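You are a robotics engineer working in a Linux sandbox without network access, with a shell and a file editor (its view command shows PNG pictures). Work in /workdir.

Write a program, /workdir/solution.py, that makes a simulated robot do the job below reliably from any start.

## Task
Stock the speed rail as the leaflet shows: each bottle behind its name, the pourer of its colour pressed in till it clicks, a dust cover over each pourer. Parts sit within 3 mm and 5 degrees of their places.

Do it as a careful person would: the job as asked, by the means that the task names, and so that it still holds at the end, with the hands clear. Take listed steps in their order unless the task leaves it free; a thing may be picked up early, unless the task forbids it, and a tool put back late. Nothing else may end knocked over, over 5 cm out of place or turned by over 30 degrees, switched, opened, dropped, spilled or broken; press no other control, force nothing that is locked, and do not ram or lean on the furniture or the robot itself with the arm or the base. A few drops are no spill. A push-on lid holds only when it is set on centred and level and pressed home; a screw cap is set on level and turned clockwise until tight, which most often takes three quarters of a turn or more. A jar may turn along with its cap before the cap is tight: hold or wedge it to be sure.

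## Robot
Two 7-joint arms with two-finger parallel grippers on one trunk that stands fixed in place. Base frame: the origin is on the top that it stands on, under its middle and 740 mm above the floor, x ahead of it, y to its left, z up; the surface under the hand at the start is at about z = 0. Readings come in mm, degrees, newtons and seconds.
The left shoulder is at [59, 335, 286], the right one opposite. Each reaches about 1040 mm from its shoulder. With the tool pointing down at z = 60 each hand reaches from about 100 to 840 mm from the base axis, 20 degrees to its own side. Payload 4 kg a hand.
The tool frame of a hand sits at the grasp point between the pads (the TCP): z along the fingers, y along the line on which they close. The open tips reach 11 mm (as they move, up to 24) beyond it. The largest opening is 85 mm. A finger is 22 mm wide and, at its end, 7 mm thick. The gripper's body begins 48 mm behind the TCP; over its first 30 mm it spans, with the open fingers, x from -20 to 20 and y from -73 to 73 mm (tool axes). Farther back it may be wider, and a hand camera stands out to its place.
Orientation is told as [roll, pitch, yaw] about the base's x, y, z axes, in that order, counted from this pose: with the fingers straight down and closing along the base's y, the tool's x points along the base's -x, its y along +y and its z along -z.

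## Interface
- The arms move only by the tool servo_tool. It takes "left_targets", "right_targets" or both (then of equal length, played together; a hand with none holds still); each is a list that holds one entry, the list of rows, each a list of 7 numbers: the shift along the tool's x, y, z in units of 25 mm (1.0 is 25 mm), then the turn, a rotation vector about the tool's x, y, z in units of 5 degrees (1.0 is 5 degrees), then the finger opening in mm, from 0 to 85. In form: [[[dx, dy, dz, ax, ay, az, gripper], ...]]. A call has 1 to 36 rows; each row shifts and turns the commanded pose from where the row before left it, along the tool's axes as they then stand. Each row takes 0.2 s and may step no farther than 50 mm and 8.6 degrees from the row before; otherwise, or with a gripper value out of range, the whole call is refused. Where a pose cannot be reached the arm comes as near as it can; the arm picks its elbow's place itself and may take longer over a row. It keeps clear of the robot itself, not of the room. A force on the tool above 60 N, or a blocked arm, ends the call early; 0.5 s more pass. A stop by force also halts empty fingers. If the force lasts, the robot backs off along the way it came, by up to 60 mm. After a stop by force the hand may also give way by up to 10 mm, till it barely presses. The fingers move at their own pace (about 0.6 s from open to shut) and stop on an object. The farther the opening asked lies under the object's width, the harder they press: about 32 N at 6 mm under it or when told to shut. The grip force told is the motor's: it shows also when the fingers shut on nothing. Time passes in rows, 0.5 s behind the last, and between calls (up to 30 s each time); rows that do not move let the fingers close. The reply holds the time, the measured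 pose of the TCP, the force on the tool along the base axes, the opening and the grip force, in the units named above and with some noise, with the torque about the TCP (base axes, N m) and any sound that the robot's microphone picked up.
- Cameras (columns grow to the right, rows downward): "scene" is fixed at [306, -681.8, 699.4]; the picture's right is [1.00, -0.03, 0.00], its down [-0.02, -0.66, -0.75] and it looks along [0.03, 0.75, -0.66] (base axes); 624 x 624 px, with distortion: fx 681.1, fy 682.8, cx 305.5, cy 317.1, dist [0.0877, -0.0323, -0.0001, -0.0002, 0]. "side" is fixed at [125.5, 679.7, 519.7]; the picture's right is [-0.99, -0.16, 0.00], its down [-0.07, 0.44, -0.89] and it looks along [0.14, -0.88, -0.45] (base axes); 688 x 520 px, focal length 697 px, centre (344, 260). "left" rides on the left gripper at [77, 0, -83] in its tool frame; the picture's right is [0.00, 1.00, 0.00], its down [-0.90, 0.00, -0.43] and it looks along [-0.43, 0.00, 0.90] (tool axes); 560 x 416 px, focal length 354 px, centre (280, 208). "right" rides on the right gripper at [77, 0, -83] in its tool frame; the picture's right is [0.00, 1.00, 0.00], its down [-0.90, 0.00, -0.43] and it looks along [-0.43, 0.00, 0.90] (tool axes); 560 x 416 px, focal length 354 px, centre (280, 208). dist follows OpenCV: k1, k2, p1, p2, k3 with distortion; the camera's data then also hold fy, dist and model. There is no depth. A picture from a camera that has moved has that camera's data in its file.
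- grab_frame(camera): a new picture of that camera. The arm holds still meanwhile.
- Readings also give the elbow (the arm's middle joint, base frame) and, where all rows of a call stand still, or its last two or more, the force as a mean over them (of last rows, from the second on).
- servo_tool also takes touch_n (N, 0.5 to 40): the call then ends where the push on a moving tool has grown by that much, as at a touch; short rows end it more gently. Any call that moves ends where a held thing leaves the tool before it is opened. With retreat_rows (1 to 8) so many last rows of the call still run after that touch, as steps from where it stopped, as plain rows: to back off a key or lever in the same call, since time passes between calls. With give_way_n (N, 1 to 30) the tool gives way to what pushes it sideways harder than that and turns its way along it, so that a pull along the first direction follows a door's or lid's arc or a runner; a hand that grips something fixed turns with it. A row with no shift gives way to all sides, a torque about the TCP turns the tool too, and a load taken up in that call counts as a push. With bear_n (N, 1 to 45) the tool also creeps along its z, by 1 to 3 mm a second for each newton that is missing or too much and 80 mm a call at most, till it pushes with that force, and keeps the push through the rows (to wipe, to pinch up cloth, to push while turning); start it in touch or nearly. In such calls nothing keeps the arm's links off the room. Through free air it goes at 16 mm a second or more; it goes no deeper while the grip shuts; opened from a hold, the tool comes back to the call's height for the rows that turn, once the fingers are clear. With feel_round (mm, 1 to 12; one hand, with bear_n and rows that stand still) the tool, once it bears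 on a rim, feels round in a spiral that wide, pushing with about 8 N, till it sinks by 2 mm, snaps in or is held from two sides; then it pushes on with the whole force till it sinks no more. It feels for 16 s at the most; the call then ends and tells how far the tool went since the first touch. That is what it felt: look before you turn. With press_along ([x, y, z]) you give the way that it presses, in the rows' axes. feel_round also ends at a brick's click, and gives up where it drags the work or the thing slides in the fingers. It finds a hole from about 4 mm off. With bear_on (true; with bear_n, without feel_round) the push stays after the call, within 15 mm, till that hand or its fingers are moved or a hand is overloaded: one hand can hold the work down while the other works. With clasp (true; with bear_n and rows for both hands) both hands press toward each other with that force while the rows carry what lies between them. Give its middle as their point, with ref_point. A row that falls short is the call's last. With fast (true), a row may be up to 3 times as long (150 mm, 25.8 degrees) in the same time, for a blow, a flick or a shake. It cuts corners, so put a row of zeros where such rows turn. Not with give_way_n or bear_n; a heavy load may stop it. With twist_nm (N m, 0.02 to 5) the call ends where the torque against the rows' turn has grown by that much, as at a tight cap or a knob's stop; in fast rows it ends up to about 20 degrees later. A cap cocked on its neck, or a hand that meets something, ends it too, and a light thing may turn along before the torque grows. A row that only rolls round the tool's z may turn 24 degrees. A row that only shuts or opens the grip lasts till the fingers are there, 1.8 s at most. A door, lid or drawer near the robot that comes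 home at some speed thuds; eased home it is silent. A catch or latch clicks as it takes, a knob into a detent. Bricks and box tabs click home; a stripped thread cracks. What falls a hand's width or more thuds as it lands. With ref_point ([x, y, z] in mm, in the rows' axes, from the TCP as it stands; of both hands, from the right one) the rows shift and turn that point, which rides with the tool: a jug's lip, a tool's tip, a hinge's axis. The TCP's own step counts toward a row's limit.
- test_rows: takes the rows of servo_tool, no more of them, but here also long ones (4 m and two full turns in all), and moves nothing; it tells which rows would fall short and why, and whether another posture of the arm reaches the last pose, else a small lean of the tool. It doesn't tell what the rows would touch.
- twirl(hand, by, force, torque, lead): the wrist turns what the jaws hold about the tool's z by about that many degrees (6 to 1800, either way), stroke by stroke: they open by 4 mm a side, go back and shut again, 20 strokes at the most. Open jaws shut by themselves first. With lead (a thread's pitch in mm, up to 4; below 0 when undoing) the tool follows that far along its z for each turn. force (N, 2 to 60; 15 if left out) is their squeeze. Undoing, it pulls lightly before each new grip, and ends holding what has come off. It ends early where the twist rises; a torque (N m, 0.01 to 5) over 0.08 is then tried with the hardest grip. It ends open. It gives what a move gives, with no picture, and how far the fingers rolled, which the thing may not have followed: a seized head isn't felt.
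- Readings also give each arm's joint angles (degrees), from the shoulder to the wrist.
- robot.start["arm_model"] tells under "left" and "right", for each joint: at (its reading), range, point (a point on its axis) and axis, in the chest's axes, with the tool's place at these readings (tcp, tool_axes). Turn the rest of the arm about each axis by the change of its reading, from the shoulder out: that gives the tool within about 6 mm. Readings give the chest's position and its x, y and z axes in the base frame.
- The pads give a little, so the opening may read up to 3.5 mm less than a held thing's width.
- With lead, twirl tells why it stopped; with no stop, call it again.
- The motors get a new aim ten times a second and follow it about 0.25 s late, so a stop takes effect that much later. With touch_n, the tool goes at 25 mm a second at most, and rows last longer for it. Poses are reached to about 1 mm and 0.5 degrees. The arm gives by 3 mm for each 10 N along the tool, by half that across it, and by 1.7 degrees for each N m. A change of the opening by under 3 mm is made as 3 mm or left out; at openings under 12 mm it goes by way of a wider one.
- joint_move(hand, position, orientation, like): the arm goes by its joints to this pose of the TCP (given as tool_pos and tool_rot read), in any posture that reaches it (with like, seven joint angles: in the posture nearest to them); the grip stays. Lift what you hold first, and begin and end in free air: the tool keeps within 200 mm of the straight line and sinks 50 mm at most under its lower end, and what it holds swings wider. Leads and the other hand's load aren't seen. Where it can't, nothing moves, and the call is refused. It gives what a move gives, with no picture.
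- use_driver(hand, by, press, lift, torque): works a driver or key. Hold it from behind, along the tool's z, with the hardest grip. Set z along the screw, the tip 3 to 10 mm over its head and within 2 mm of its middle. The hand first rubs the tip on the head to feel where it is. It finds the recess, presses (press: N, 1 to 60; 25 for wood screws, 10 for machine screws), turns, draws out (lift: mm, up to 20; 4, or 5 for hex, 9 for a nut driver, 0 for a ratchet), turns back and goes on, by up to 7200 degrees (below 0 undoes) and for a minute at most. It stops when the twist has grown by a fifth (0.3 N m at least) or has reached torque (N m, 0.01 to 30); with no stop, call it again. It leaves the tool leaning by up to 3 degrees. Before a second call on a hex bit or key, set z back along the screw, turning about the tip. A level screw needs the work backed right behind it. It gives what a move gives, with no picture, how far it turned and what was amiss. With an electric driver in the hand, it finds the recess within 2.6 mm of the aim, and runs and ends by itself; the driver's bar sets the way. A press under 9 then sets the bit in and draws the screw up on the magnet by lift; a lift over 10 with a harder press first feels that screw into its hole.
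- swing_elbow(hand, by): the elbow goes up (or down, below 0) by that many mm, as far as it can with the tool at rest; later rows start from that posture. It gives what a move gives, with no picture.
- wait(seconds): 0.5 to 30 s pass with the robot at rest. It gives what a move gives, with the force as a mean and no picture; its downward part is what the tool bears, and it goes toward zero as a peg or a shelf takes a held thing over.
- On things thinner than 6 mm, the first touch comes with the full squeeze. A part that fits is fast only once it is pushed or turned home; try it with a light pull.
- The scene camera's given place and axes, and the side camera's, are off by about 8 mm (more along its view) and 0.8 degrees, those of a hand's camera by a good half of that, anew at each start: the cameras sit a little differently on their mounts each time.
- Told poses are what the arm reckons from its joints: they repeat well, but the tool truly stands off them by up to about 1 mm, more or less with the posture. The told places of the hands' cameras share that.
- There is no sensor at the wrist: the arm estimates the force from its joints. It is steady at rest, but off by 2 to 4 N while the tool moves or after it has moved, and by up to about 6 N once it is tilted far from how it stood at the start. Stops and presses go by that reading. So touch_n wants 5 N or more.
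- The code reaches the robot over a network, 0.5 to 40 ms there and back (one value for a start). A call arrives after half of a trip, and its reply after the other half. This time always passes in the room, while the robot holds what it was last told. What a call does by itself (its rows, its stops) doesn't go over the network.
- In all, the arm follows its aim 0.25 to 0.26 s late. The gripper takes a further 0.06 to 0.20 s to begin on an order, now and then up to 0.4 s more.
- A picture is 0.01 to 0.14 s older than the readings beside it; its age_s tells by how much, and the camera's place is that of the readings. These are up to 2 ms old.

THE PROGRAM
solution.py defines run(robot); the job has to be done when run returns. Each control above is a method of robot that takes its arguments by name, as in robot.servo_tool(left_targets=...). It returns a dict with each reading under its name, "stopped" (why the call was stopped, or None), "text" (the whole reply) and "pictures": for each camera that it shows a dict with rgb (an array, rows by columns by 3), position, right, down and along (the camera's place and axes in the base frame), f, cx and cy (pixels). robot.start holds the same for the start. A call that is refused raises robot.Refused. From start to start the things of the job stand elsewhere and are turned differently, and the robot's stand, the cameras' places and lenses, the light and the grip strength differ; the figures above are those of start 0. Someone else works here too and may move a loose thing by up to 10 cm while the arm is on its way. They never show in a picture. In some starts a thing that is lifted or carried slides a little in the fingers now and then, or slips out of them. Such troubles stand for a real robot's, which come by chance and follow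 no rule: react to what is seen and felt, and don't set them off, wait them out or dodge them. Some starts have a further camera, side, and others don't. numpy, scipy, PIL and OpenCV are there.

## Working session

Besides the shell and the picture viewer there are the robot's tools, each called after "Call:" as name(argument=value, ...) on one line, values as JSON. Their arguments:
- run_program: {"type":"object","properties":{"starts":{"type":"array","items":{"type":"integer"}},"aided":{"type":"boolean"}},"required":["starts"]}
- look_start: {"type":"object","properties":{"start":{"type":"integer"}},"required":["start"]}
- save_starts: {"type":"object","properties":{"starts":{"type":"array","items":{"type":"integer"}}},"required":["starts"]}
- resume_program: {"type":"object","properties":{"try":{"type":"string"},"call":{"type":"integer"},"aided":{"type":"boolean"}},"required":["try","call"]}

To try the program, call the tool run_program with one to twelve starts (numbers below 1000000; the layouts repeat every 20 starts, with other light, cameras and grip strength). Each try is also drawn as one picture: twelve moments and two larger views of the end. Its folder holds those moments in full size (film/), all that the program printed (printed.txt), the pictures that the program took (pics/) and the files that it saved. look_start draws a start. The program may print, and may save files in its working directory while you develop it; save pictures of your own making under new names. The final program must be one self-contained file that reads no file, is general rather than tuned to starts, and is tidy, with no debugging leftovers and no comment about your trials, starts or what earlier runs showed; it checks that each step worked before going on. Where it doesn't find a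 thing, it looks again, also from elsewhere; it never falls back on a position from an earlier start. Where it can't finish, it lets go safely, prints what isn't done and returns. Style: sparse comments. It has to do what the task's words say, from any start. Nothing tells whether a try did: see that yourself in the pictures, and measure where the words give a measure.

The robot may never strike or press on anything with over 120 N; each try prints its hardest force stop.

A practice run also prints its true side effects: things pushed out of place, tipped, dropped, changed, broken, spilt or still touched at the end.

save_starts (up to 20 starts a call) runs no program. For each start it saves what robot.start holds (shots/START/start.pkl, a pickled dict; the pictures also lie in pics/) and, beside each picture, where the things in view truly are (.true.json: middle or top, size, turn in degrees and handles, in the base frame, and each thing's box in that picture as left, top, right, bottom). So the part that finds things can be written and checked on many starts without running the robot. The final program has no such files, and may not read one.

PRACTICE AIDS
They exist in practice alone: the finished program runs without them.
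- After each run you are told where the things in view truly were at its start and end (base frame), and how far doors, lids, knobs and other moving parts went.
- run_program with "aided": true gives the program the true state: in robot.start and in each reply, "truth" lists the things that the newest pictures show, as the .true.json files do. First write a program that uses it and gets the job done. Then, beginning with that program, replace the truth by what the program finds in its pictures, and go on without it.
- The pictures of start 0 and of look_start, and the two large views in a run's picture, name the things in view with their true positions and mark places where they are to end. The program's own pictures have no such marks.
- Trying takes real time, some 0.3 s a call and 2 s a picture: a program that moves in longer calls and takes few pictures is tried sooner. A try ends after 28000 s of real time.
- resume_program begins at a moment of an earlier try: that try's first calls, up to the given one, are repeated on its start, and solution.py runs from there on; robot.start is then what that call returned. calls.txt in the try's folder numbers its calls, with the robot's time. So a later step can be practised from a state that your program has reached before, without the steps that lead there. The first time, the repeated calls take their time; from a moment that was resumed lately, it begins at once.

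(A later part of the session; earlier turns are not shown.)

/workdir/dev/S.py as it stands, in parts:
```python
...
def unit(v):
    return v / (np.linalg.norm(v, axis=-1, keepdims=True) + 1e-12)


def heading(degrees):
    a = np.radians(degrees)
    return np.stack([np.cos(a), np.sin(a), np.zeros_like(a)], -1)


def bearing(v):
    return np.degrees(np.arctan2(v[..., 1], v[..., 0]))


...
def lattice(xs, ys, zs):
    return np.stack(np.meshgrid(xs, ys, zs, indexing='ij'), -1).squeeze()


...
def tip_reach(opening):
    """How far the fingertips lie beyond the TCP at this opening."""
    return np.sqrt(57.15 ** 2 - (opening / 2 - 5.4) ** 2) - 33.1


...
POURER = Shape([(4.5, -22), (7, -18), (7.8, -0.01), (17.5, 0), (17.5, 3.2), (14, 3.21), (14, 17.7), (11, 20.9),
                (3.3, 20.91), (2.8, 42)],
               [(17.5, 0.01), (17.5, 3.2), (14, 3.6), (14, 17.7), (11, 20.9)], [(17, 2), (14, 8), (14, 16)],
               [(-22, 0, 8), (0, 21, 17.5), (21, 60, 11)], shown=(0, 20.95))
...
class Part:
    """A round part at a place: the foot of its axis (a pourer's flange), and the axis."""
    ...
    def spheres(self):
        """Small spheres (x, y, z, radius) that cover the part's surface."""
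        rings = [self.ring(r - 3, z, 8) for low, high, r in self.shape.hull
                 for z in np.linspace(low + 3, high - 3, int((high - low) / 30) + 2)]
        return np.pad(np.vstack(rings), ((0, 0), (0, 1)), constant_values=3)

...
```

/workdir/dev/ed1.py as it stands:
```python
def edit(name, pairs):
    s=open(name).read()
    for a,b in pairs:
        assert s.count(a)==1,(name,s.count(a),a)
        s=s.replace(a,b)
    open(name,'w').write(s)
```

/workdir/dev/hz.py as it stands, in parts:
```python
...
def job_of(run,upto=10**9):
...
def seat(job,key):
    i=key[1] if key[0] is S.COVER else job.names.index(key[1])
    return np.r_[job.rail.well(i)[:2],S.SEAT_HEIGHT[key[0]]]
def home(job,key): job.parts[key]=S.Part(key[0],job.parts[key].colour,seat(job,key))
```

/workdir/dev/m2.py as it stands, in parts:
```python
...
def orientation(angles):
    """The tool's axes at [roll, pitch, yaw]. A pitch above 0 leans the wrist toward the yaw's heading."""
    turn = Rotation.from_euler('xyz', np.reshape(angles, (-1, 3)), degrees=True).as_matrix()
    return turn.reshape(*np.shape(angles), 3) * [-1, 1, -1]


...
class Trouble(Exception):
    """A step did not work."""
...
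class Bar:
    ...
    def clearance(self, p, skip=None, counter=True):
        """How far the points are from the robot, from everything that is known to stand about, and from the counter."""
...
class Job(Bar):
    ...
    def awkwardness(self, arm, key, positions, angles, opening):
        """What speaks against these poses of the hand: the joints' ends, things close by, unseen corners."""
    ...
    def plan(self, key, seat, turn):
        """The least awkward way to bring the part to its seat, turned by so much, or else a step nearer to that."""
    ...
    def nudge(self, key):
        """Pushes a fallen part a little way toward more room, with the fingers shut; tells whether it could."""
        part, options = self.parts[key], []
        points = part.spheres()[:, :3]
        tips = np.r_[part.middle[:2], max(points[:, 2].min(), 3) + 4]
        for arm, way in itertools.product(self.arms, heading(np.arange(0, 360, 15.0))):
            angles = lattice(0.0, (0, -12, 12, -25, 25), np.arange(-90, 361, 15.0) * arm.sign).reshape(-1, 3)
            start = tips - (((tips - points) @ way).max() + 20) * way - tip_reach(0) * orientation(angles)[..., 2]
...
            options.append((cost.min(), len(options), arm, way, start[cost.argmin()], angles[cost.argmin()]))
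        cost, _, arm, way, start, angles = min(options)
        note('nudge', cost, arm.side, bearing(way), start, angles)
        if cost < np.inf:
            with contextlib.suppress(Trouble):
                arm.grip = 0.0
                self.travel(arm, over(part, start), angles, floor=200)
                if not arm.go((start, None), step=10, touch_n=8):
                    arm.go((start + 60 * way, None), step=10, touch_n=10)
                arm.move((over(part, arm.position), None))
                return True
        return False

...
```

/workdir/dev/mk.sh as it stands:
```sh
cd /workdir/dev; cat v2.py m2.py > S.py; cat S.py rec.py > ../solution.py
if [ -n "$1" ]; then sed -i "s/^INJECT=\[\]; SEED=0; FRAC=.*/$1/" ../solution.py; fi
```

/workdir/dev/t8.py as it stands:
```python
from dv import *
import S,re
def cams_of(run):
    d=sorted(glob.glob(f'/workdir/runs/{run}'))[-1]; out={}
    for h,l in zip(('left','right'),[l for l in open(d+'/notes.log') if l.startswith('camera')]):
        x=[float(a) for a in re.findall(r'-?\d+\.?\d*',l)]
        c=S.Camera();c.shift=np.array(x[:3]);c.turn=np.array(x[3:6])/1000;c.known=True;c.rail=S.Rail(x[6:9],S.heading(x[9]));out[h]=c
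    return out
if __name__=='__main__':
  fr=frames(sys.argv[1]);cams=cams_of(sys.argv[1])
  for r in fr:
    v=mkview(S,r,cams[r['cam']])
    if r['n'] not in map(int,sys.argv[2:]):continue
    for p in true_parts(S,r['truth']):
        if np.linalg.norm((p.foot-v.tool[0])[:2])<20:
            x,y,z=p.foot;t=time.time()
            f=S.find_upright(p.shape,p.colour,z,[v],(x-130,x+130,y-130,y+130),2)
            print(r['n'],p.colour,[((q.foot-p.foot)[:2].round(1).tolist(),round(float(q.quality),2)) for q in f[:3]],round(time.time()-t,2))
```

Call:
run_program(starts=[35,22,43,38], aided=true)

```text
start 35: the program ran to its end; ended at 1168 s after 522 calls; force stops 0; side effects: none; picture: runs/025_start35/film.png
truly, at the start (base frame, mm): green house bottle middle [479.0, -292.0, 75.0], turned -17.0 degrees; dust cover middle [485.0, 83.0, 32.0], turned -1.0 degrees; yellow house bottle middle [302.0, 237.0, 75.0], turned -121.0 degrees; dust cover middle [457.0, -22.0, 32.0], turned -91.0 degrees; orange house bottle middle [362.0, -345.0, 75.0], turned -61.0 degrees; dust cover middle [487.0, -95.0, 32.0], turned -57.0 degrees; purple house bottle middle [402.0, 209.0, 75.0], turned -32.0 degrees; dust cover middle [453.0, -188.0, 32.0], turned 163.0 degrees; green pourer middle [210.0, -100.0, 49.0], turned -55.0 degrees; yellow pourer middle [221.0, 32.0, 49.0], turned 10.0 degrees; orange pourer middle [205.0, -166.0, 49.0], turned 75.0 degrees; purple pourer middle [215.0, -34.0, 49.0], turned 140.0 degrees; purple straw middle [415.0, 325.0, 88.0], turned -90.0 degrees; purple straw middle [370.0, 325.0, 88.0], turned -90.0 degrees; leaflet middle [638.0, -69.0, 133.0], turned -87.0 degrees; purple straw middle [325.0, 325.0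, 88.0], turned -90.0 degrees
truly, at the end (base frame, mm): green house bottle middle [360.0, 61.0, 79.0], turned -18.0 degrees; dust cover middle [360.0, 60.0, 189.0], turned -1.0 degrees; yellow house bottle middle [359.0, -21.0, 79.0], turned -135.0 degrees; dust cover middle [359.0, -21.0, 189.0], turned -91.0 degrees; orange house bottle middle [359.0, -101.0, 79.0], turned -61.0 degrees; dust cover middle [360.0, -101.0, 189.0], turned -58.0 degrees; purple house bottle middle [360.0, -180.0, 79.0], turned -33.0 degrees; dust cover middle [453.0, -188.0, 32.0], turned 163.0 degrees; green pourer middle [360.0, 61.0, 173.0], turned -90.0 degrees; yellow pourer middle [359.0, -21.0, 173.0], turned -88.0 degrees; orange pourer middle [359.0, -101.0, 173.0], turned -88.0 degrees; purple pourer middle [295.0, -150.0, 13.0], turned -15.0 degrees; purple straw middle [325.0, 325.0, 88.0], turned -90.0 degrees; ice cone middle [300.0, 430.0, 54.0], turned -90.0 degrees; purple straw middle [370.0, 325.0, 88.0], turned -90.0 degrees; ice cone middle [390.0, 430.0, 54.0], turned -20.0 degrees
Not done: the purple place from its pourer on: no hand has room to take it

start 22: the program ran to its end; ended at 793 s after 375 calls; force stops 0; side effects: none; picture: runs/025_start22/film.png
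truly, at the start (base frame, mm): green house bottle middle [481.0, -227.0, 75.0], turned -118.0 degrees; dust cover middle [457.0, 123.0, 32.0], turned 171.0 degrees; yellow house bottle middle [319.0, 233.0, 75.0], turned -123.0 degrees; dust cover middle [471.0, 16.0, 32.0], turned 131.0 degrees; orange house bottle middle [188.0, -150.0, 75.0], turned -108.0 degrees; dust cover middle [459.0, -66.0, 32.0], turned -74.0 degrees; purple house bottle middle [475.0, 203.0, 75.0], turned -115.0 degrees; dust cover middle [500.0, -156.0, 32.0], turned -87.0 degrees; green pourer middle [207.0, 11.0, 49.0], turned -67.0 degrees; yellow pourer middle [245.0, 137.0, 49.0], turned -2.0 degrees; orange pourer middle [188.0, -53.0, 49.0], turned 63.0 degrees; purple pourer middle [226.0, 74.0, 49.0], turned 128.0 degrees; purple straw middle [415.0, 375.0, 88.0], turned -90.0 degrees; purple straw middle [370.0, 375.0, 88.0], turned -90.0 degrees; purple straw middle [325.0, 375.0, 88.0], turned -90.0 degrees; straw block middle [370.0, 375.0, 24.0], turned 0.0 degrees
truly, at the end (base frame, mm): green house bottle middle [360.0, 109.0, 79.0], turned -118.0 degrees; dust cover middle [457.0, 123.0, 32.0], turned 171.0 degrees; yellow house bottle middle [360.0, 29.0, 79.0], turned -123.0 degrees; dust cover middle [471.0, 16.0, 32.0], turned 131.0 degrees; orange house bottle middle [360.0, -49.0, 79.0], turned -108.0 degrees; dust cover middle [361.0, -50.0, 189.0], turned -105.0 degrees; purple house bottle middle [359.0, -131.0, 79.0], turned -114.0 degrees; dust cover middle [359.0, -130.0, 189.0], turned -87.0 degrees; green pourer middle [302.0, 101.0, 15.0], turned -175.0 degrees; yellow pourer middle [276.0, 119.0, 33.0], turned -38.0 degrees; orange pourer middle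 [360.0, -49.0, 173.0], turned -91.0 degrees; purple pourer middle [359.0, -131.0, 173.0], turned -89.0 degrees; purple straw middle [325.0, 375.0, 88.0], turned -90.0 degrees; purple straw middle [370.0, 375.0, 88.0], turned -90.0 degrees; ice cone middle [300.0, 480.0, 54.0], turned -90.0 degrees; purple straw middle [415.0, 375.0, 88.0], turned -90.0 degrees
Not done: the green place from its pourer on: no hand has room to take it
Not done: the yellow place from its pourer on: no hand has room to take it

start 43: the program ran to its end; ended at 768 s after 392 calls; force stops 0; side effects: none; picture: runs/025_start43/film.png
truly, at the start (base frame, mm): green house bottle middle [429.0, -279.0, 75.0], turned -23.0 degrees; dust cover middle [483.0, 135.0, 32.0], turned -120.0 degrees; yellow house bottle middle [201.0, 176.0, 75.0], turned -66.0 degrees; dust cover middle [465.0, 35.0, 32.0], turned -67.0 degrees; orange house bottle middle [283.0, -239.0, 75.0], turned -61.0 degrees; dust cover middle [483.0, -41.0, 32.0], turned 10.0 degrees; purple house bottle middle [416.0, 234.0, 75.0], turned -118.0 degrees; dust cover middle [477.0, -103.0, 32.0], turned -67.0 degrees; green pourer middle [251.0, -43.0, 49.0], turned -50.0 degrees; yellow pourer middle [251.0, 89.0, 49.0], turned 15.0 degrees; orange pourer middle [251.0, -109.0, 49.0], turned 80.0 degrees; purple pourer middle [251.0, 23.0, 49.0], turned 145.0 degrees; purple straw middle [415.0, 375.0, 88.0], turned -90.0 degrees; purple straw middle [370.0, 375.0, 88.0], turned -90.0 degrees; purple straw middle [325.0, 375.0, 88.0], turned -90.0 degrees; leaflet middle [638.0, 12.0, 133.0], turned -90.0 degrees
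truly, at the end (base frame, mm): green house bottle middle [359.0, 109.0, 79.0], turned -22.0 degrees; dust cover middle [359.0, 108.0, 189.0], turned -120.0 degrees; yellow house bottle middle [360.0, 29.0, 79.0], turned -66.0 degrees; dust cover middle [465.0, 35.0, 32.0], turned -67.0 degrees; orange house bottle middle [359.0, -50.0, 79.0], turned -61.0 degrees; dust cover middle [359.0, -50.0, 189.0], turned -20.0 degrees; purple house bottle middle [361.0, -130.0, 79.0], turned -118.0 degrees; dust cover middle [361.0, -131.0, 189.0], turned -67.0 degrees; green pourer middle [359.0, 109.0, 173.0], turned -89.0 degrees; yellow pourer middle [349.0, 73.0, 58.0], turned -92.0 degrees; orange pourer middle [359.0, -50.0, 173.0], turned -90.0 degrees; purple pourer middle [361.0, -130.0, 173.0], turned -89.0 degrees; purple straw middle [325.0, 375.0, 88.0], turned -90.0 degrees; purple straw middle [370.0, 375.0, 88.0], turned -90.0 degrees; purple straw middle [415.0, 375.0, 88.0], turned -90.0 degrees; straw block middle [370.0, 375.0, 24.0], turned 0.0 degrees
Not done: the yellow place from its pourer on: no hand has room to take it

start 38: the program ran to its end; ended at 1572 s after 583 calls; force stops 0; side effects: none; picture: runs/025_start38/film.png
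truly, at the start (base frame, mm): green house bottle middle [462.0, -277.0, 75.0], turned -168.0 degrees; dust cover middle [477.0, 144.0, 32.0], turned -84.0 degrees; yellow house bottle middle [276.0, 260.0, 75.0], turned -105.0 degrees; dust cover middle [449.0, 75.0, 32.0], turned -102.0 degrees; orange house bottle middle [223.0, -208.0, 75.0], turned -57.0 degrees; dust cover middle [453.0, -66.0, 32.0], turned 171.0 degrees; purple house bottle middle [391.0, 257.0, 75.0], turned -120.0 degrees; dust cover middle [453.0, -161.0, 32.0], turned -102.0 degrees; green pourer middle [246.0, 27.0, 49.0], turned -52.0 degrees; yellow pourer middle [250.0, 159.0, 49.0], turned 13.0 degrees; orange pourer middle [244.0, -39.0, 49.0], turned 78.0 degrees; purple pourer middle [248.0, 93.0, 49.0], turned 143.0 degrees; purple straw middle [370.0, 375.0, 88.0], turned -90.0 degrees; purple straw middle [415.0, 375.0, 88.0], turned -90.0 degrees; purple straw middle [325.0, 375.0, 88.0], turned -90.0 degrees; straw block middle [370.0, 375.0, 24.0], turned 0.0 degrees
truly, at the end (base frame, mm): green house bottle middle [360.0, 109.0, 79.0], turned -168.0 degrees; dust cover middle [477.0, 144.0, 32.0], turned -84.0 degrees; yellow house bottle middle [359.0, 30.0, 79.0], turned -105.0 degrees; dust cover middle [449.0, 75.0, 32.0], turned -102.0 degrees; orange house bottle middle [360.0, -49.0, 79.0], turned -56.0 degrees; dust cover middle [453.0, -66.0, 32.0], turned 171.0 degrees; purple house bottle middle [361.0, -131.0, 79.0], turned -120.0 degrees; dust cover middle [361.0, -130.0, 189.0], turned -87.0 degrees; green pourer middle [291.0, -11.0, 15.0], turned 108.0 degrees; yellow pourer middle [325.0, 74.0, 85.0], turned -62.0 degrees; orange pourer middle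 [303.0, -56.0, 13.0], turned -12.0 degrees; purple pourer middle [361.0, -131.0, 173.0], turned -90.0 degrees; purple straw middle [325.0, 375.0, 88.0], turned -90.0 degrees; purple straw middle [370.0, 375.0, 88.0], turned -90.0 degrees; ice cone middle [300.0, 480.0, 54.0], turned -90.0 degrees; purple straw middle [415.0, 375.0, 88.0], turned -90.0 degrees
Not done: the green place from its pourer on: no hand has room to take it
Not done: the yellow place from its pourer on: no hand has room to take it
Not done: the orange place from its pourer on: no hand has room to take it
```

```bash
cd /workdir/dev; python end.py '025_*'
```

```text
025_start22 Not done: the green place from its pourer on: no hand has room to take it
Not done: the yellow place from its pourer on: no hand has room to take it

  [explore] s(475,203,75) t0 q0.87 s(475,204,75) t0 q0.59 
  [pourer green] I8 s(296,92,14) t101 q0.75 T:no hand has room to take i s(296,92,14) t101 q0.75 T:no hand has room to take i s(296,92,15) t101 q0.75 
  [pourer yellow] I6 s(285,116,32) t82 q0.81 T:no hand has room to take i s(286,115,31) t83 q0.81 T:no hand has room to take i s(285,116,32) t83 q0.81 
  [pourer orange] I3 s(199,-53,46) t29 q0.74 pl1/30 ok 
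  [pourer purple] I5 s(263,-13,15) t105 q0.88 pl5/20L ok pl-30/60 ok 
  [pourer green] T:no hand has room to take i s- s(301,92,15) t99 q0.89 s(300,91,15) t99 q0.7 T:no hand has room to take i Ninf left 0.0 s(301,90,15) t100 q0.74 
  [pourer yellow] T:no hand has room to take i s(285,116,31) t79 q0.8 T:no hand has room to take i Ninf left 0.0 s(286,116,31) t81 q0.8
025_start35 Not done: the purple place from its pourer on: no hand has room to take it

  [pourer green] I2 s(210,-100,40) t0 q0.77 ok 
  [pourer yellow] I5 s(291,23,23) t50 q0.87 pl-10/-60 pl-25/-75 ok 
  [pourer orange] I16 s(293,-217,15) t105 q0.83 pl-15/0L T:the fingers did not get it s(295,-218,14) t102 q0.78 pl-12/0L T:the fingers did not get it s(298,-222,16) t104 q0.75 
  [pourer purple] I7 s(296,-141,15) t103 q0.85 T:no hand has room to take i s(296,-141,14) t103 q0.85 T:no hand has room to take i s(296,-141,14) t104 q0.85 
  [pourer orange] pl-14/0L ok pl-30/60 s(337,209,16) t103 q0.84 pl-43/60 T:it is no longer between th s(336,209,15) t103 q0.82 pr43/-60 ok 
  [pourer purple] T:no hand has room to take i s(295,-141,14) t104 q0.81 T:no hand has room to take i N-11.89 left -105.0 s(296,-141,15) t102 q0.78 T:no hand has room to take i N-10.11 left -105.0 s(295,-141,15) t102 q0.78 T:no hand has room to take i N-8.25 left -105.0 s(296,-141,14) t102 q0.78 T:no hand has room to take i N-6.76 left -105.0 s(296,-141,14) t103 q0.78 T:no hand has room to take i N-7.29 left -105.0 s(296,-141,15) t103 q0.77 T:no hand has room to take i N-5.84 left -105.0 s(296,-141,15) t103 q0.79 T:no hand has room to take i N-5.76 left -105.0 s(296,-141,14) t102 q0.78 T:no hand has room to take i N-6.06 left -105.0 s(296,-141,14) t102 q0.78 T:no hand has room to take i N0.32 left -105.0 s(296,-141,15) t103 q0.75 T:no hand has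 room to take i N-0.28 left -105.0 s(296,-141,15) t102 q0.78 T:no hand has room to take i N0.05 left -105.0 s(296,-141,15) t103 q0.78
025_start38 Not done: the green place from its pourer on: no hand has room to take it
Not done: the yellow place from its pourer on: no hand has room to take it
Not done: the orange place from its pourer on: no hand has room to take it

  [pourer green] I4 s(297,-18,15) t99 q0.83 T:no hand has room to take i s(298,-18,15) t99 q0.82 T:no hand has room to take i s(297,-17,16) t99 q0.82 
  [pourer yellow] I11 s(328,74,74) t14 q0.75 T:no hand has room to take i s(326,74,75) t1 q0.85 T:no hand has room to take i s(326,74,75) t1 q0.84 
  [pourer orange] I9 s(291,-105,14) t104 q0.88 T:no hand has room to take i s(291,-105,15) t104 q0.88 T:no hand has room to take i s(291,-105,15) t104 q0.86 
  [pourer purple] I16 s- s(344,-179,60) t115 q0.51 s(351,-213,14) t105 q0.84 pl30/-75 ok 
  [pourer green] T:no hand has room to take i s(296,-18,17) t100 q0.74 s(296,-17,14) t99 q0.76 T:no hand has room to take i Ninf left 0.0 s(297,-18,15) t98 q0.76 
  [pourer yellow] T:no hand has room to take i s(326,74,75) t1 q0.87 T:no hand has room to take i s(328,74,74) t12 q0.8 
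  [pourer orange] T:no hand has room to take i s(298,-105,15) t103 q0.84 s(298,-104,14) t105 q0.88 T:no hand has room to take i N22.02 left 75.0 s(298,-88,16) t103 q0.84 T:no hand has room to take i N36.84 left 75.0 s(300,-67,15) t106 q0.76 T:no hand has room to take i N48.59 left 90.0 s(298,-45,32) t0 q0.56 s(298,-44,32) t0 q0.59 s(298,-45,32) t0 q0.59 s(298,-46,32) t0 q0.51 s(298,-45,32) t0 q0.55 s(298,-45,32) t0 q0.53 s(298,-44,32) t0 q0.58 s(298,-45,32) t0 q0.6 s(298,-45,32) t0 q0.57 T:it does not stay in place s(298,-45,32) t0 q0.57 s(298,-44,32) t0 q0.57 s(298,-45,32) t0 q0.54 s(298,-45,32) t0 q0.55 s(298,-45,32) t0 q0.56 s(298,-44,32) t0 q0.61 s(298,-45,32) t0 q0.53 s(298,-45,32) t0 q0.55 s- s(301,-48,26) t77 q0.52 T:no hand has room to take i s- s(300,-44,32) t0 q0.58 s(300,-43,32) t0 q0.58 T:no hand has room to take i s(300,-44,32) t0 q0.59
025_start43 Not done: the yellow place from its pourer on: no hand has room to take it

  [pourer green] I4 s(282,-3,62) t0 q0.82 ok 
  [pourer yellow] I7 s- s(341,71,58) t101 q0.86 T:no hand has room to take i s(341,71,58) t101 q0.85 T:no hand has room to take i s(341,71,58) t101 q0.85 
  [pourer orange] I6 s(267,-103,62) t0 q0.78 ok 
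  [pourer purple] I3 s(249,95,43) t89 q0.84 pr-29/60 T:the fingers did not get it s(251,96,42) t87 q0.82 pr-27/60 T:the fingers did not get it s(254,96,42) t90 q0.84 
  [pourer yellow] T:no hand has room to take i s(342,71,59) t100 q0.88 T:no hand has room to take i Ninf left 0.0 s(342,70,53) t90 q0.73 
  [pourer purple] pr-30/60 T:the fingers did not get it s(254,95,42) t91 q0.85 pr-31/60 T:the fingers did not get it N13.55 right -75.0 s(271,45,45) t105 q0.83 pr-30/75 ok
```

```bash
cd /workdir/dev; python - <<'E'
from ed1 import edit
edit('m2.py',[
("""            start = tips - (((tips - points) @ way).max() + 20) * way - tip_reach(0) * orientation(angles)[..., 2]
            cost = np.max([self.awkwardness(arm, key, start + far * way, angles, 0) for far in (0, 30, 60)], 0)
""","""            stroke = np.linspace(((points - tips) @ way).min() - 17, 20, 4)[:, None, None] * way
            stroke = stroke + tips - tip_reach(0) * orientation(angles)[..., 2]
            cost = np.max([self.awkwardness(arm, key, positions, angles, 0) for positions in stroke], 0)
"""),
("arm, way, start[cost.argmin()], angles","arm, stroke[:, cost.argmin()], angles"),
("cost, _, arm, way, start, angles = min(options)","cost, _, arm, (start, *_, end), angles = min(options)"),
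("bearing(way), start, angles)","bearing(end - start), start, angles)"),
("(start + 80 * way, None)" if False else "(start + 60 * way, None)","(end, None)"),
])
E
sh mk.sh; for r in 025_start38 025_start22 025_start35; do grep '^spot' ../runs/$r/notes.log | python -c "
import sys,re
seen=set()
for l in sys.stdin:
    c=re.findall(r'\[([^\]]*)\] (\d+) (-?\d+) ([\d.]+)',l)
    if c:
        b=max(c,key=lambda c:float(c[3]));k=tuple(round(float(x)/15) for x in b[0].split(','))
        if k not in seen and int(b[1])>30: seen.add(k);print('$r',b)
"; done
cat > t44.py <<'E'
from hz import *
N=[];S.note=lambda *a:N.append(a)
def trav(*a,**k): raise S.Trouble('x')
rng=np.random.default_rng(int(sys.argv[1]));res=[]
for run in sys.argv[2].split(','):
  job,fr,cams=job_of(run);job.travel=trav
  for c in S.HUES: home(job,(S.BOTTLE,c))
  for i,c in enumerate(job.names):
    key=(S.POURER,c)
    for rep in range(3):
      while 1:
        mid=np.r_[job.rail.foot[0]-42-rng.uniform(17,45),seat(job,key)[1]+rng.normal()*40,14.5]
        ax=S.unit(S.heading(rng.uniform(0,360))-S.UP*.22);p=S.Part(S.POURER,c,mid-S.POURER.middle*ax,ax);sp=p.spheres()
        if (job.clearance(sp[:,:3]*[1,1,0]+S.UP*20,key)>0).all():break
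      job.parts[key]=p
      try: job.plan(key,seat(job,key),None);k='grip'
      except S.Trouble:
        job.nudge(key);k='nudge' if np.isfinite(N[-1][1]) else 'none'
        print(run,mid.round(),round(S.bearing(ax)),k,*[np.round(x) for x in N[-1][3:] if k=='nudge'])
      res.append(k)
    home(job,key)
import collections;print(collections.Counter(res))
E
(python t44.py 1 025_start38,025_start22 > /tmp/s0.txt 2>&1 &); python t44.py 2 025_start35,025_start43; sleep 12; cat /tmp/s0.txt
```

```text
025_start38 ('297.1, -17.6, 14.9', '99', '-108', '0.83')
025_start38 ('291.2, -105.4, 14.4', '104', '-115', '0.88')
025_start38 ('343.7, -179.2, 60.0', '115', '-155', '0.51')
025_start38 ('351.1, -213.1, 14.1', '105', '-166', '0.84')
025_start38 ('297.5, -104.8, 14.8', '103', '-91', '0.84')
025_start38 ('298.3, -87.9, 15.8', '103', '-76', '0.84')
025_start38 ('300.5, -67.2, 15.3', '106', '-79', '0.76')
025_start38 ('302.2, -48.3, 36.0', '84', '-68', '0.44')
025_start22 ('295.8, 92.1, 14.0', '101', '85', '0.75')
025_start22 ('285.3, 115.6, 31.6', '82', '165', '0.81')
025_start22 ('263.4, -12.8, 14.6', '105', '-66', '0.88')
025_start35 ('290.6, 22.7, 23.2', '50', '3', '0.87')
025_start35 ('293.2, -217.0, 14.9', '105', '-127', '0.83')
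025_start35 ('295.0, -217.6, 14.4', '102', '-122', '0.78')
025_start35 ('295.8, -141.1, 15.0', '103', '-96', '0.85')
025_start35 ('336.8, 209.1, 15.5', '103', '-43', '0.84')
025_start35 [296.  91.  14.] 99 nudge -105.0 [307. 159.  29.] [  0. -25. -60.]
025_start35 [283.  99.  14.] 54 nudge 105.0 [288.  70.  29.] [  0. -25. -60.]
025_start35 [284.   1.  14.] -114 nudge -90.0 [279.  48.  30.] [  0. -12. -15.]
025_start35 [291. -56.  14.] 125 nudge 90.0 [ 286. -101.   30.] [  0. -12.  15.]
025_start35 [287.  -7.  14.] -81 nudge -90.0 [283.  40.  30.] [  0. -12. -15.]
025_start35 [296. -95.  14.] -115 nudge -105.0 [298. -53.  29.] [  0. -25.  15.]
025_start35 [ 278. -144.   14.] -111 nudge -90.0 [273. -98.  30.] [  0. -12.   0.]
025_start35 [ 292. -190.   14.] 78 nudge 105.0 [ 294. -233.   29.] [  0. -25.   0.]
025_start35 [ 299. -135.   14.] -107 nudge 90.0 [ 289. -199.   29.] [  0. -25.   0.]
025_start43 [301. -11.  14.] -80 none
025_start43 [300.  18.  14.] 93 none
025_start43 [301.  51.  14.] 85 none
025_start43 [300. -99.  14.] -92 none
025_start43 [300. -16.  14.] -83 none
025_start43 [298. -26.  14.] -90 none
Counter({'grip': 9, 'nudge': 9, 'none': 6})
025_start38 [297. 100.  14.] -90 none
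025_start38 [300. 116.  14.] -85 none
025_start38 [299.  60.  14.] 102 none
025_start38 [294.   3.  14.] 90 none
025_start38 [294. -34.  14.] -93 none
025_start38 [301.  -2.  14.] 76 none
025_start38 [295. -92.  14.] -70 nudge -105.0 [299. -57.  29.] [  0. -25.  45.]
025_start38 [288. -94.  14.] -165 nudge -120.0 [298. -62.  29.] [  0. -25.  15.]
025_start38 [296. -70.  14.] 100 nudge 90.0 [ 292. -119.   30.] [  0. -12.  30.]
025_start22 [290. 194.  14.] -12 nudge 15.0 [246. 183.  31.] [   0.    0. -105.]
025_start22 [290. 189.  14.] -9 nudge 0.0 [244. 189.  31.] [   0.    0. -105.]
025_start22 [282.  58.  14.] -70 nudge -105.0 [288. 101.  30.] [  0. -12. -15.]
025_start22 [294.  30.  14.] -71 nudge -90.0 [289.  75.  30.] [  0. -12.  15.]
025_start22 [301.  53.  14.] -79 none
025_start22 [301. -30.  14.] 112 nudge 90.0 [291. -78.  29.] [  0. -25.  15.]
025_start22 [296.   0.  14.] -80 nudge 90.0 [286. -62.  29.] [  0. -25. -15.]
025_start22 [ 301. -108.   14.] -90 nudge -90.0 [291. -59.  29.] [  0. -25. -15.]
025_start22 [ 299. -121.   14.] 92 nudge -90.0 [290. -54.  29.] [  0. -25. -15.]
Counter({'nudge': 11, 'none': 7, 'grip': 6})
```

```bash
cd /workdir/dev; python - <<'E'
from ed1 import edit
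edit('m2.py',[
("max(points[:, 2].min(), 3) + 4]","max(points[:, 2].min(), 3) + 13]"),
("heading(np.arange(0, 360, 15.0))):\n            angles = lattice(0.0, (0, -12, 12, -25, 25),","heading(bearing(self.rail.axis) + np.arange(0, 360, 15.0))):\n            angles = lattice(0.0, np.arange(-30, 31, 6.0),"),
("- 17, 20, 4)","- 17, 35, 4)"),
("""            cost -= 2 * np.min([self.clearance(points + far * way, key, False) for far in (25, 50)])
""","""            cost -= 2 * np.min([self.clearance(points + far * way, key, False) for far in (30, 60)])
            cost -= 40 * way @ unit(part.middle - self.rail.foot)
"""),
])
E
sh mk.sh; (python t44.py 1 025_start38,025_start22 > /tmp/s0.txt 2>&1 &); python t44.py 2 025_start35,025_start43 | cut -c1-80; sleep 20; cat /tmp/s0.txt | cut -c1-80
```

```text
025_start35 [296.  91.  14.] 99 nudge 105.0 [301.  48.  39.] [  0. -18. -15.]
025_start35 [283.  99.  14.] 54 nudge 105.0 [287.  71.  37.] [  0. -30. -60.]
025_start35 [284.   1.  14.] -114 nudge 90.0 [276. -61.  39.] [  0. -18.   0.]
025_start35 [291. -56.  14.] 125 nudge -90.0 [284.   3.  39.] [  0. -18.   0.]
025_start35 [287.  -7.  14.] -81 nudge 90.0 [279. -72.  39.] [  0. -18.   0.]
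025_start35 [296. -95.  14.] -115 nudge -105.0 [299. -53.  38.] [  0. -24.  15.]
025_start35 [ 278. -144.   14.] -111 nudge -90.0 [272. -96.  39.] [  0. -18. -15
025_start35 [ 292. -190.   14.] 78 nudge -105.0 [ 297. -128.   37.] [  0. -30.  
025_start35 [ 299. -135.   14.] -107 nudge -90.0 [289. -89.  38.] [  0. -24.   0
025_start43 [301. -11.  14.] -80 none
025_start43 [300.  18.  14.] 93 none
025_start43 [301.  51.  14.] 85 none
025_start43 [300. -99.  14.] -92 nudge -90.0 [293. -51.  39.] [  0. -18. -15.]
025_start43 [300. -16.  14.] -83 none
025_start43 [298. -26.  14.] -90 none
Counter({'nudge': 10, 'grip': 9, 'none': 5})
025_start38 [297. 100.  14.] -90 nudge 90.0 [292.  35.  39.] [  0. -12.  -0.]
025_start38 [300. 116.  14.] -85 none
025_start38 [299.  60.  14.] 102 none
025_start38 [294.   3.  14.] 90 nudge -90.0 [289.  68.  39.] [  0. -12.  -0.]
025_start38 [294. -34.  14.] -93 nudge -90.0 [289.  12.  39.] [  0. -12.  -0.]
025_start38 [301.  -2.  14.] 76 none
025_start38 [295. -92.  14.] -70 nudge -105.0 [297. -53.  38.] [  0. -24.  15.]
025_start38 [288. -94.  14.] -165 nudge -120.0 [299. -61.  38.] [  0. -24.  15.]
025_start38 [296. -70.  14.] 100 nudge -90.0 [289.  -5.  39.] [  0. -18.   0.]
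025_start22 [290. 194.  14.] -12 nudge 105.0 [296. 150.  39.] [   0.   12. -165.
025_start22 [290. 189.  14.] -9 nudge 105.0 [297. 146.  39.] [   0.   12. -165.]
025_start22 [282.  58.  14.] -70 nudge 75.0 [262.   2.  39.] [  0. -12. -15.]
025_start22 [294.  30.  14.] -71 nudge 90.0 [287. -31.  39.] [  0. -18. -15.]
025_start22 [301.  53.  14.] -79 nudge 90.0 [291. -11.  38.] [  0. -24.  -0.]
025_start22 [301. -30.  14.] 112 nudge -90.0 [291.  33.  38.] [  0. -24.  -0.]
025_start22 [296.   0.  14.] -80 nudge -105.0 [298.  44.  38.] [  0. -24.  -0.]
025_start22 [ 301. -108.   14.] -90 nudge -90.0 [292. -59.  38.] [  0. -24. -15.
025_start22 [ 299. -121.   14.] 92 nudge -90.0 [290. -57.  38.] [  0. -24.   0.]
Counter({'nudge': 15, 'grip': 6, 'none': 3})
```

```bash
cd /workdir/dev; sh mk.sh "INJECT=['pourer*']; SEED=3; FRAC=(0.1,0.6)"; awk 'length>120 && !/note\(/ {print FILENAME":"FNR": "$0}' m2.py | tail -n +2
```

```text
(no output)
```

Call:
run_program(starts=[35,38,47,29], aided=true)

```text
start 35: the program ran to its end; ended at 1851 s after 871 calls; force stops 0; side effects: none; picture: runs/026_start35/film.png
truly, at the start (base frame, mm): green house bottle middle [479.0, -292.0, 75.0], turned -17.0 degrees; dust cover middle [485.0, 83.0, 32.0], turned -1.0 degrees; yellow house bottle middle [302.0, 237.0, 75.0], turned -121.0 degrees; dust cover middle [457.0, -22.0, 32.0], turned -91.0 degrees; orange house bottle middle [362.0, -345.0, 75.0], turned -61.0 degrees; dust cover middle [487.0, -95.0, 32.0], turned -57.0 degrees; purple house bottle middle [402.0, 209.0, 75.0], turned -32.0 degrees; dust cover middle [453.0, -188.0, 32.0], turned 163.0 degrees; green pourer middle [210.0, -100.0, 49.0], turned -55.0 degrees; yellow pourer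 middle [221.0, 32.0, 49.0], turned 10.0 degrees; orange pourer middle [205.0, -166.0, 49.0], turned 75.0 degrees; purple pourer middle [215.0, -34.0, 49.0], turned 140.0 degrees; purple straw middle [415.0, 325.0, 88.0], turned -90.0 degrees; purple straw middle [370.0, 325.0, 88.0], turned -90.0 degrees; leaflet middle [638.0, -69.0, 133.0], turned -87.0 degrees; purple straw middle [325.0, 325.0, 88.0], turned -90.0 degrees
truly, at the end (base frame, mm): green house bottle middle [360.0, 60.0, 79.0], turned -18.0 degrees; dust cover middle [361.0, 60.0, 189.0], turned -1.0 degrees; yellow house bottle middle [360.0, -21.0, 79.0], turned -136.0 degrees; dust cover middle [457.0, -22.0, 32.0], turned -91.0 degrees; orange house bottle middle [360.0, -100.0, 79.0], turned -7.0 degrees; dust cover middle [487.0, -95.0, 32.0], turned -57.0 degrees; purple house bottle middle [360.0, -180.0, 79.0], turned -33.0 degrees; dust cover middle [453.0, -188.0, 32.0], turned 163.0 degrees; green pourer middle [360.0, 60.0, 173.0], turned -90.0 degrees; yellow pourer middle [282.0, -124.0, 13.0], turned 8.0 degrees; orange pourer middle [360.0, -100.0, 173.0], turned -90.0 degrees; purple pourer middle [270.0, -153.0, 15.0], turned -176.0 degrees; purple straw middle [325.0, 325.0, 88.0], turned -90.0 degrees; ice cone middle [300.0, 430.0, 54.0], turned -90.0 degrees; purple straw middle [370.0, 325.0, 88.0], turned -90.0 degrees; ice cone middle [390.0, 430.0, 54.0], turned -20.0 degrees
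Not done: the yellow place from its pourer on: no hand has room to take it
Not done: the orange place from its pourer on: it did not go home
Not done: the purple place from its pourer on: no hand has room to take it

start 38: the program ran to its end; ended at 1917 s after 1053 calls; force stops 0; side effects: none; picture: runs/026_start38/film.png
truly, at the start (base frame, mm): green house bottle middle [462.0, -277.0, 75.0], turned -168.0 degrees; dust cover middle [477.0, 144.0, 32.0], turned -84.0 degrees; yellow house bottle middle [276.0, 260.0, 75.0], turned -105.0 degrees; dust cover middle [449.0, 75.0, 32.0], turned -102.0 degrees; orange house bottle middle [223.0, -208.0, 75.0], turned -57.0 degrees; dust cover middle [453.0, -66.0, 32.0], turned 171.0 degrees; purple house bottle middle [391.0, 257.0, 75.0], turned -120.0 degrees; dust cover middle [453.0, -161.0, 32.0], turned -102.0 degrees; green pourer middle [246.0, 27.0, 49.0], turned -52.0 degrees; yellow pourer middle [250.0, 159.0, 49.0], turned 13.0 degrees; orange pourer middle [244.0, -39.0, 49.0], turned 78.0 degrees; purple pourer middle [248.0, 93.0, 49.0], turned 143.0 degrees; purple straw middle [370.0, 375.0, 88.0], turned -90.0 degrees; purple straw middle [415.0, 375.0, 88.0], turned -90.0 degrees; purple straw middle [325.0, 375.0, 88.0], turned -90.0 degrees; straw block middle [370.0, 375.0, 24.0], turned 0.0 degrees
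truly, at the end (base frame, mm): green house bottle middle [359.0, 110.0, 79.0], turned -172.0 degrees; dust cover middle [477.0, 144.0, 32.0], turned -84.0 degrees; yellow house bottle middle [361.0, 30.0, 79.0], turned -157.0 degrees; dust cover middle [361.0, 31.0, 189.0], turned -102.0 degrees; orange house bottle middle [359.0, -49.0, 79.0], turned -56.0 degrees; dust cover middle [360.0, -50.0, 189.0], turned 171.0 degrees; purple house bottle middle [361.0, -129.0, 79.0], turned 159.0 degrees; dust cover middle [453.0, -161.0, 32.0], turned -102.0 degrees; green pourer middle [359.0, 110.0, 173.0], turned -89.0 degrees; yellow pourer middle [361.0, 30.0, 173.0], turned -89.0 degrees; orange pourer middle [359.0, -49.0, 173.0], turned -90.0 degrees; purple pourer middle [361.0, -129.0, 173.0], turned -90.0 degrees; purple straw middle [325.0, 375.0, 88.0], turned -90.0 degrees; purple straw middle [370.0, 375.0, 88.0], turned -90.0 degrees; ice cone middle [300.0, 480.0, 54.0], turned -90.0 degrees; purple straw middle [415.0, 375.0, 88.0], turned -90.0 degrees
Not done: the green place from its pourer on: it did not go home
Not done: the purple place from its pourer on: it did not go home

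start 47: the program ran to its end; ended at 542 s after 348 calls; force stops 0; side effects: none; picture: runs/026_start47/film.png
truly, at the start (base frame, mm): green house bottle middle [394.0, -270.0, 75.0], turned -132.0 degrees; dust cover middle [474.0, 144.0, 32.0], turned -113.0 degrees; yellow house bottle middle [249.0, 221.0, 75.0], turned -100.0 degrees; dust cover middle [453.0, 5.0, 32.0], turned -67.0 degrees; orange house bottle middle [178.0, -200.0, 75.0], turned 152.0 degrees; dust cover middle [476.0, -56.0, 32.0], turned 5.0 degrees; purple house bottle middle [353.0, 234.0, 75.0], turned 56.0 degrees; dust cover middle [452.0, -186.0, 32.0], turned -108.0 degrees; green pourer middle [228.0, -36.0, 49.0], turned -53.0 degrees; yellow pourer middle [236.0, 96.0, 49.0], turned 12.0 degrees; orange pourer middle [224.0, -102.0, 49.0], turned 77.0 degrees; purple pourer middle [232.0, 30.0, 49.0], turned 142.0 degrees; purple straw middle [415.0, 375.0, 88.0], turned -90.0 degrees; purple straw middle [370.0, 375.0, 88.0], turned -90.0 degrees; purple straw middle [325.0, 375.0, 88.0], turned -90.0 degrees; straw block middle [370.0, 375.0, 24.0], turned 0.0 degrees
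truly, at the end (base frame, mm): green house bottle middle [360.0, 110.0, 79.0], turned -129.0 degrees; dust cover middle [360.0, 109.0, 189.0], turned -113.0 degrees; yellow house bottle middle [359.0, 29.0, 79.0], turned -99.0 degrees; dust cover middle [358.0, 29.0, 189.0], turned -66.0 degrees; orange house bottle middle [360.0, -49.0, 79.0], turned 149.0 degrees; dust cover middle [360.0, -49.0, 189.0], turned 5.0 degrees; purple house bottle middle [360.0, -130.0, 79.0], turned 56.0 degrees; dust cover middle [360.0, -130.0, 189.0], turned -83.0 degrees; green pourer middle [360.0, 110.0, 173.0], turned -89.0 degrees; yellow pourer middle [359.0, 29.0, 173.0], turned -89.0 degrees; orange pourer middle [360.0, -49.0, 173.0], turned -90.0 degrees; purple pourer middle [360.0, -130.0, 173.0], turned -88.0 degrees; purple straw middle [325.0, 375.0, 88.0], turned -90.0 degrees; purple straw middle [370.0, 375.0, 88.0], turned -90.0 degrees; purple straw middle [415.0, 375.0, 88.0], turned -90.0 degrees; ice cone middle [390.0, 480.0, 54.0], turned -20.0 degrees

start 29: the program ran to its end; ended at 1393 s after 595 calls; force stops 0; side effects: none; picture: runs/026_start29/film.png
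truly, at the start (base frame, mm): green house bottle middle [369.0, -154.0, 75.0], turned 157.0 degrees; dust cover middle [437.0, 240.0, 32.0], turned -72.0 degrees; yellow house bottle middle [219.0, 328.0, 75.0], turned -57.0 degrees; dust cover middle [443.0, 93.0, 32.0], turned -80.0 degrees; orange house bottle middle [149.0, -160.0, 75.0], turned -113.0 degrees; dust cover middle [442.0, 29.0, 32.0], turned 93.0 degrees; purple house bottle middle [442.0, 315.0, 75.0], turned -78.0 degrees; dust cover middle [411.0, -64.0, 32.0], turned -66.0 degrees; green pourer middle [169.0, 70.0, 49.0], turned -58.0 degrees; yellow pourer middle [188.0, 201.0, 49.0], turned 7.0 degrees; orange pourer middle [160.0, 5.0, 49.0], turned 72.0 degrees; purple pourer middle [179.0, 136.0, 49.0], turned 137.0 degrees; purple straw middle [365.0, 475.0, 88.0], turned -90.0 degrees; purple straw middle [320.0, 475.0, 88.0], turned -90.0 degrees; purple straw middle [275.0, 475.0, 88.0], turned -90.0 degrees; straw block middle [320.0, 475.0, 24.0], turned 0.0 degrees
truly, at the end (base frame, mm): green house bottle middle [311.0, 209.0, 79.0], turned 157.0 degrees; dust cover middle [437.0, 240.0, 32.0], turned -72.0 degrees; yellow house bottle middle [309.0, 130.0, 79.0], turned -54.0 degrees; dust cover middle [309.0, 129.0, 189.0], turned -80.0 degrees; orange house bottle middle [310.0, 50.0, 79.0], turned -110.0 degrees; dust cover middle [310.0, 49.0, 189.0], turned 92.0 degrees; purple house bottle middle [309.0, -29.0, 79.0], turned -78.0 degrees; dust cover middle [308.0, -29.0, 189.0], turned -51.0 degrees; green pourer middle [242.0, 8.0, 14.0], turned -23.0 degrees; yellow pourer middle [309.0, 130.0, 173.0], turned -91.0 degrees; orange pourer middle [310.0, 50.0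, 173.0], turned -88.0 degrees; purple pourer middle [309.0, -29.0, 173.0], turned -90.0 degrees; purple straw middle [275.0, 475.0, 88.0], turned -90.0 degrees; purple straw middle [320.0, 475.0, 88.0], turned -90.0 degrees; purple straw middle [365.0, 475.0, 88.0], turned -90.0 degrees; ice cone middle [250.0, 580.0, 54.0], turned -90.0 degrees
Not done: the green place from its pourer on: no hand has room to take it
```

```bash
cd /workdir/dev; python end.py '026_*' | sed 's/T:no hand has room to take i/NR/g'
```

```text
026_start29 Not done: the green place from its pourer on: no hand has room to take it

  [pourer green] I5 s(245,51,15) t103 q0.88 NR s(245,51,16) t103 q0.89 NR s(245,51,15) t103 q0.88 
  [pourer yellow] I8 s(243,169,32) t0 q0.88 ok 
  [pourer orange] I18 s(235,-33,14) t104 q0.85 pl-44/60 pl-34/-20L ok pl30/-60 U pl45/-45 U pl45/-45 T:the fingers did not get it s(202,-175,14) t105 q0.88 U pl45/-60 U pl45/-60 T:the fingers did not get it s(202,-175,14) t105 q0.88 
  [pourer purple] I7 s(252,143,14) t104 q0.87 NR s(251,143,14) t104 q0.87 NR s(251,142,15) t104 q0.87 
  [pourer green] NR s(240,57,14) t104 q0.86 NR N-10.28 right -90.0 s(247,16,14) t103 q0.88 NR N-28.33 right -105.0 s(246,16,15) t103 q0.82 NR N-30.47 right -105.0 s(246,16,15) t103 q0.86 NR N-30.81 right -105.0 s(247,16,14) t103 q0.84 NR N-29.02 right -105.0 s(247,16,15) t104 q0.83 NR N-28.1 right -105.0 s(247,16,15) t104 q0.82 NR N-28.04 right -105.0 s(246,16,15) t102 q0.86 NR N-27.96 right -105.0 s(247,17,14) t104 q0.83 NR N-24.32 right -105.0 s(247,16,14) t103 q0.84 NR N-19.94 right -105.0 s(247,16,14) t103 q0.87 NR N-19.72 right -105.0 s(246,16,15) t103 q0.84 
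  [pourer orange] pl45/-60 ok 
  [pourer purple] NR s(250,141,14) t104 q0.71 NR N7.17 right 90.0 s(250,218,14) t105 q0.79 NR N-16.75 right 90.0 s(254,295,14) t104 q0.91 pr6/20L ok pl30/-60 s(319,-178,15) t104 q0.87 pl29/-75 ok
026_start35 Not done: the yellow place from its pourer on: no hand has room to take it
Not done: the orange place from its pourer on: it did not go home
Not done: the purple place from its pourer on: no hand has room to take it

  [pourer green] I2 s(210,-100,40) t0 q0.75 ok 
  [pourer yellow] I5 s(286,-39,14) t104 q0.9 NR s(286,-38,15) t104 q0.9 NR s(286,-39,14) t104 q0.91 
  [pourer orange] I14 s(260,-198,16) t106 q0.83 pl4/20L ok pr-30/60 T:it is no longer between th s(377,-332,14) t103 q0.83 pr43/-60 ok T:it is not where it was put s- s(360,-102,164) t0 q0.61 s- s(361,-102,164) t0 q0.72 s(360,-100,164) t0 q0.67 s(362,-101,164) t0 q0.8 s- ok T:it is not where it was put s- s(359,-102,164) t0 q0.62 s- s(361,-102,164) t0 q0.76 s(360,-101,164) t0 q0.7 s(361,-101,164) t0 q0.82 s- 
  [pourer purple] I7 s(288,-116,15) t103 q0.84 NR s(287,-116,16) t105 q0.85 NR s(287,-116,15) t104 q0.85 
  [pourer yellow] NR s(286,-38,15) t104 q0.79 NR N28.29 left -120.22 s(286,-38,14) t103 q0.82 NR N28.59 left -105.22 s- 
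  [pourer purple] NR s(264,-145,15) t101 q0.75 NR N-15.48 left -90.22 s(264,-145,16) t100 q0.77 NR N-16.06 left -90.22 s(264,-145,15) t100 q0.77 NR N-15.74 left -90.22 s(264,-145,16) t99 q0.76 NR N-9.32 left -90.22 s(264,-145,16) t100 q0.75 NR N-9.36 left -90.22 s(264,-145,16) t99 q0.76 NR N-1.08 left -90.22 s(264,-145,16) t100 q0.75 NR N-0.85 left -90.22 s(264,-145,16) t100 q0.76 NR N0.25 left -90.22 s(264,-145,16) t100 q0.75 NR N6.0 left -90.22 s(264,-145,17) t100 q0.76 NR N6.23 left -90.22 s(264,-145,17) t100 q0.75 NR N5.93 left -90.22 s(264,-145,16) t100 q0.77
026_start38 Not done: the green place from its pourer on: it did not go home
Not done: the purple place from its pourer on: it did not go home

  [pourer green] I4 s(299,5,16) t100 q0.8 NR s(299,5,16) t101 q0.81 NR s(299,5,16) t100 q0.8 
  [pourer yellow] I11 s(324,73,75) t11 q0.75 NR s(324,73,75) t12 q0.74 ok spout -52.1 ok 
  [pourer orange] I9 s(271,-42,62) t0 q0.8 ok 
  [pourer purple] I10 s(223,-33,46) t30 q0.53 pl0/30 s(224,-30,48) t23 q0.53 pl-7/-30 s- s(225,-31,48) t33 q0.52 pl3/-30 s- s(225,-31,48) t35 q0.53 pl-10/-45 s(220,-30,45) t132 q0.82 pl2/-40L ok pl15/-75 pl30/-60 T:it is no longer between th s(197,-167,20) t66 q0.87 pl-6/60 ok T:it is not where it was put s(360,-131,164) t0 q0.52 ok 
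  [pourer green] NR s(300,7,15) t100 q0.63 s(300,6,14) t100 q0.83 NR N21.86 left 89.9 s(300,64,16) t101 q0.73 NR N1.36 right 89.9 s(303,127,15) t104 q0.74 NR N-12.84 right 89.9 s(306,186,15) t99 q0.85 NR N-52.11 right 89.9 s(304,245,15) t101 q0.87 pr11/0L ok pr30/-60 s(346,234,15) t105 q0.88 pr30/-75 ok T:it is not where it was put s- s(360,110,164) t0 q0.76 s- s(361,111,164) t0 q0.81 s- s(358,108,164) t0 q0.84 s(360,108,164) t0 q0.82 ok T:it is not where it was put s- s(361,110,164) t0 q0.76 s- s(362,110,164) t0 q0.77 s- s(359,107,164) t0 q0.83 s(360,107,164) t0 q0.8 ok
026_start47 

  [pourer green] I2 s(228,-38,40) t0 q0.86 ok 
  [pourer yellow] I5 s(266,84,62) t0 q0.86 ok 
  [pourer orange] I17 s(284,-79,20) t61 q0.85 U pl-16/45 U pl-16/45 ok spout -3.26 ok 
  [pourer purple] I4 s(242,17,62) t0 q0.81 ok
```

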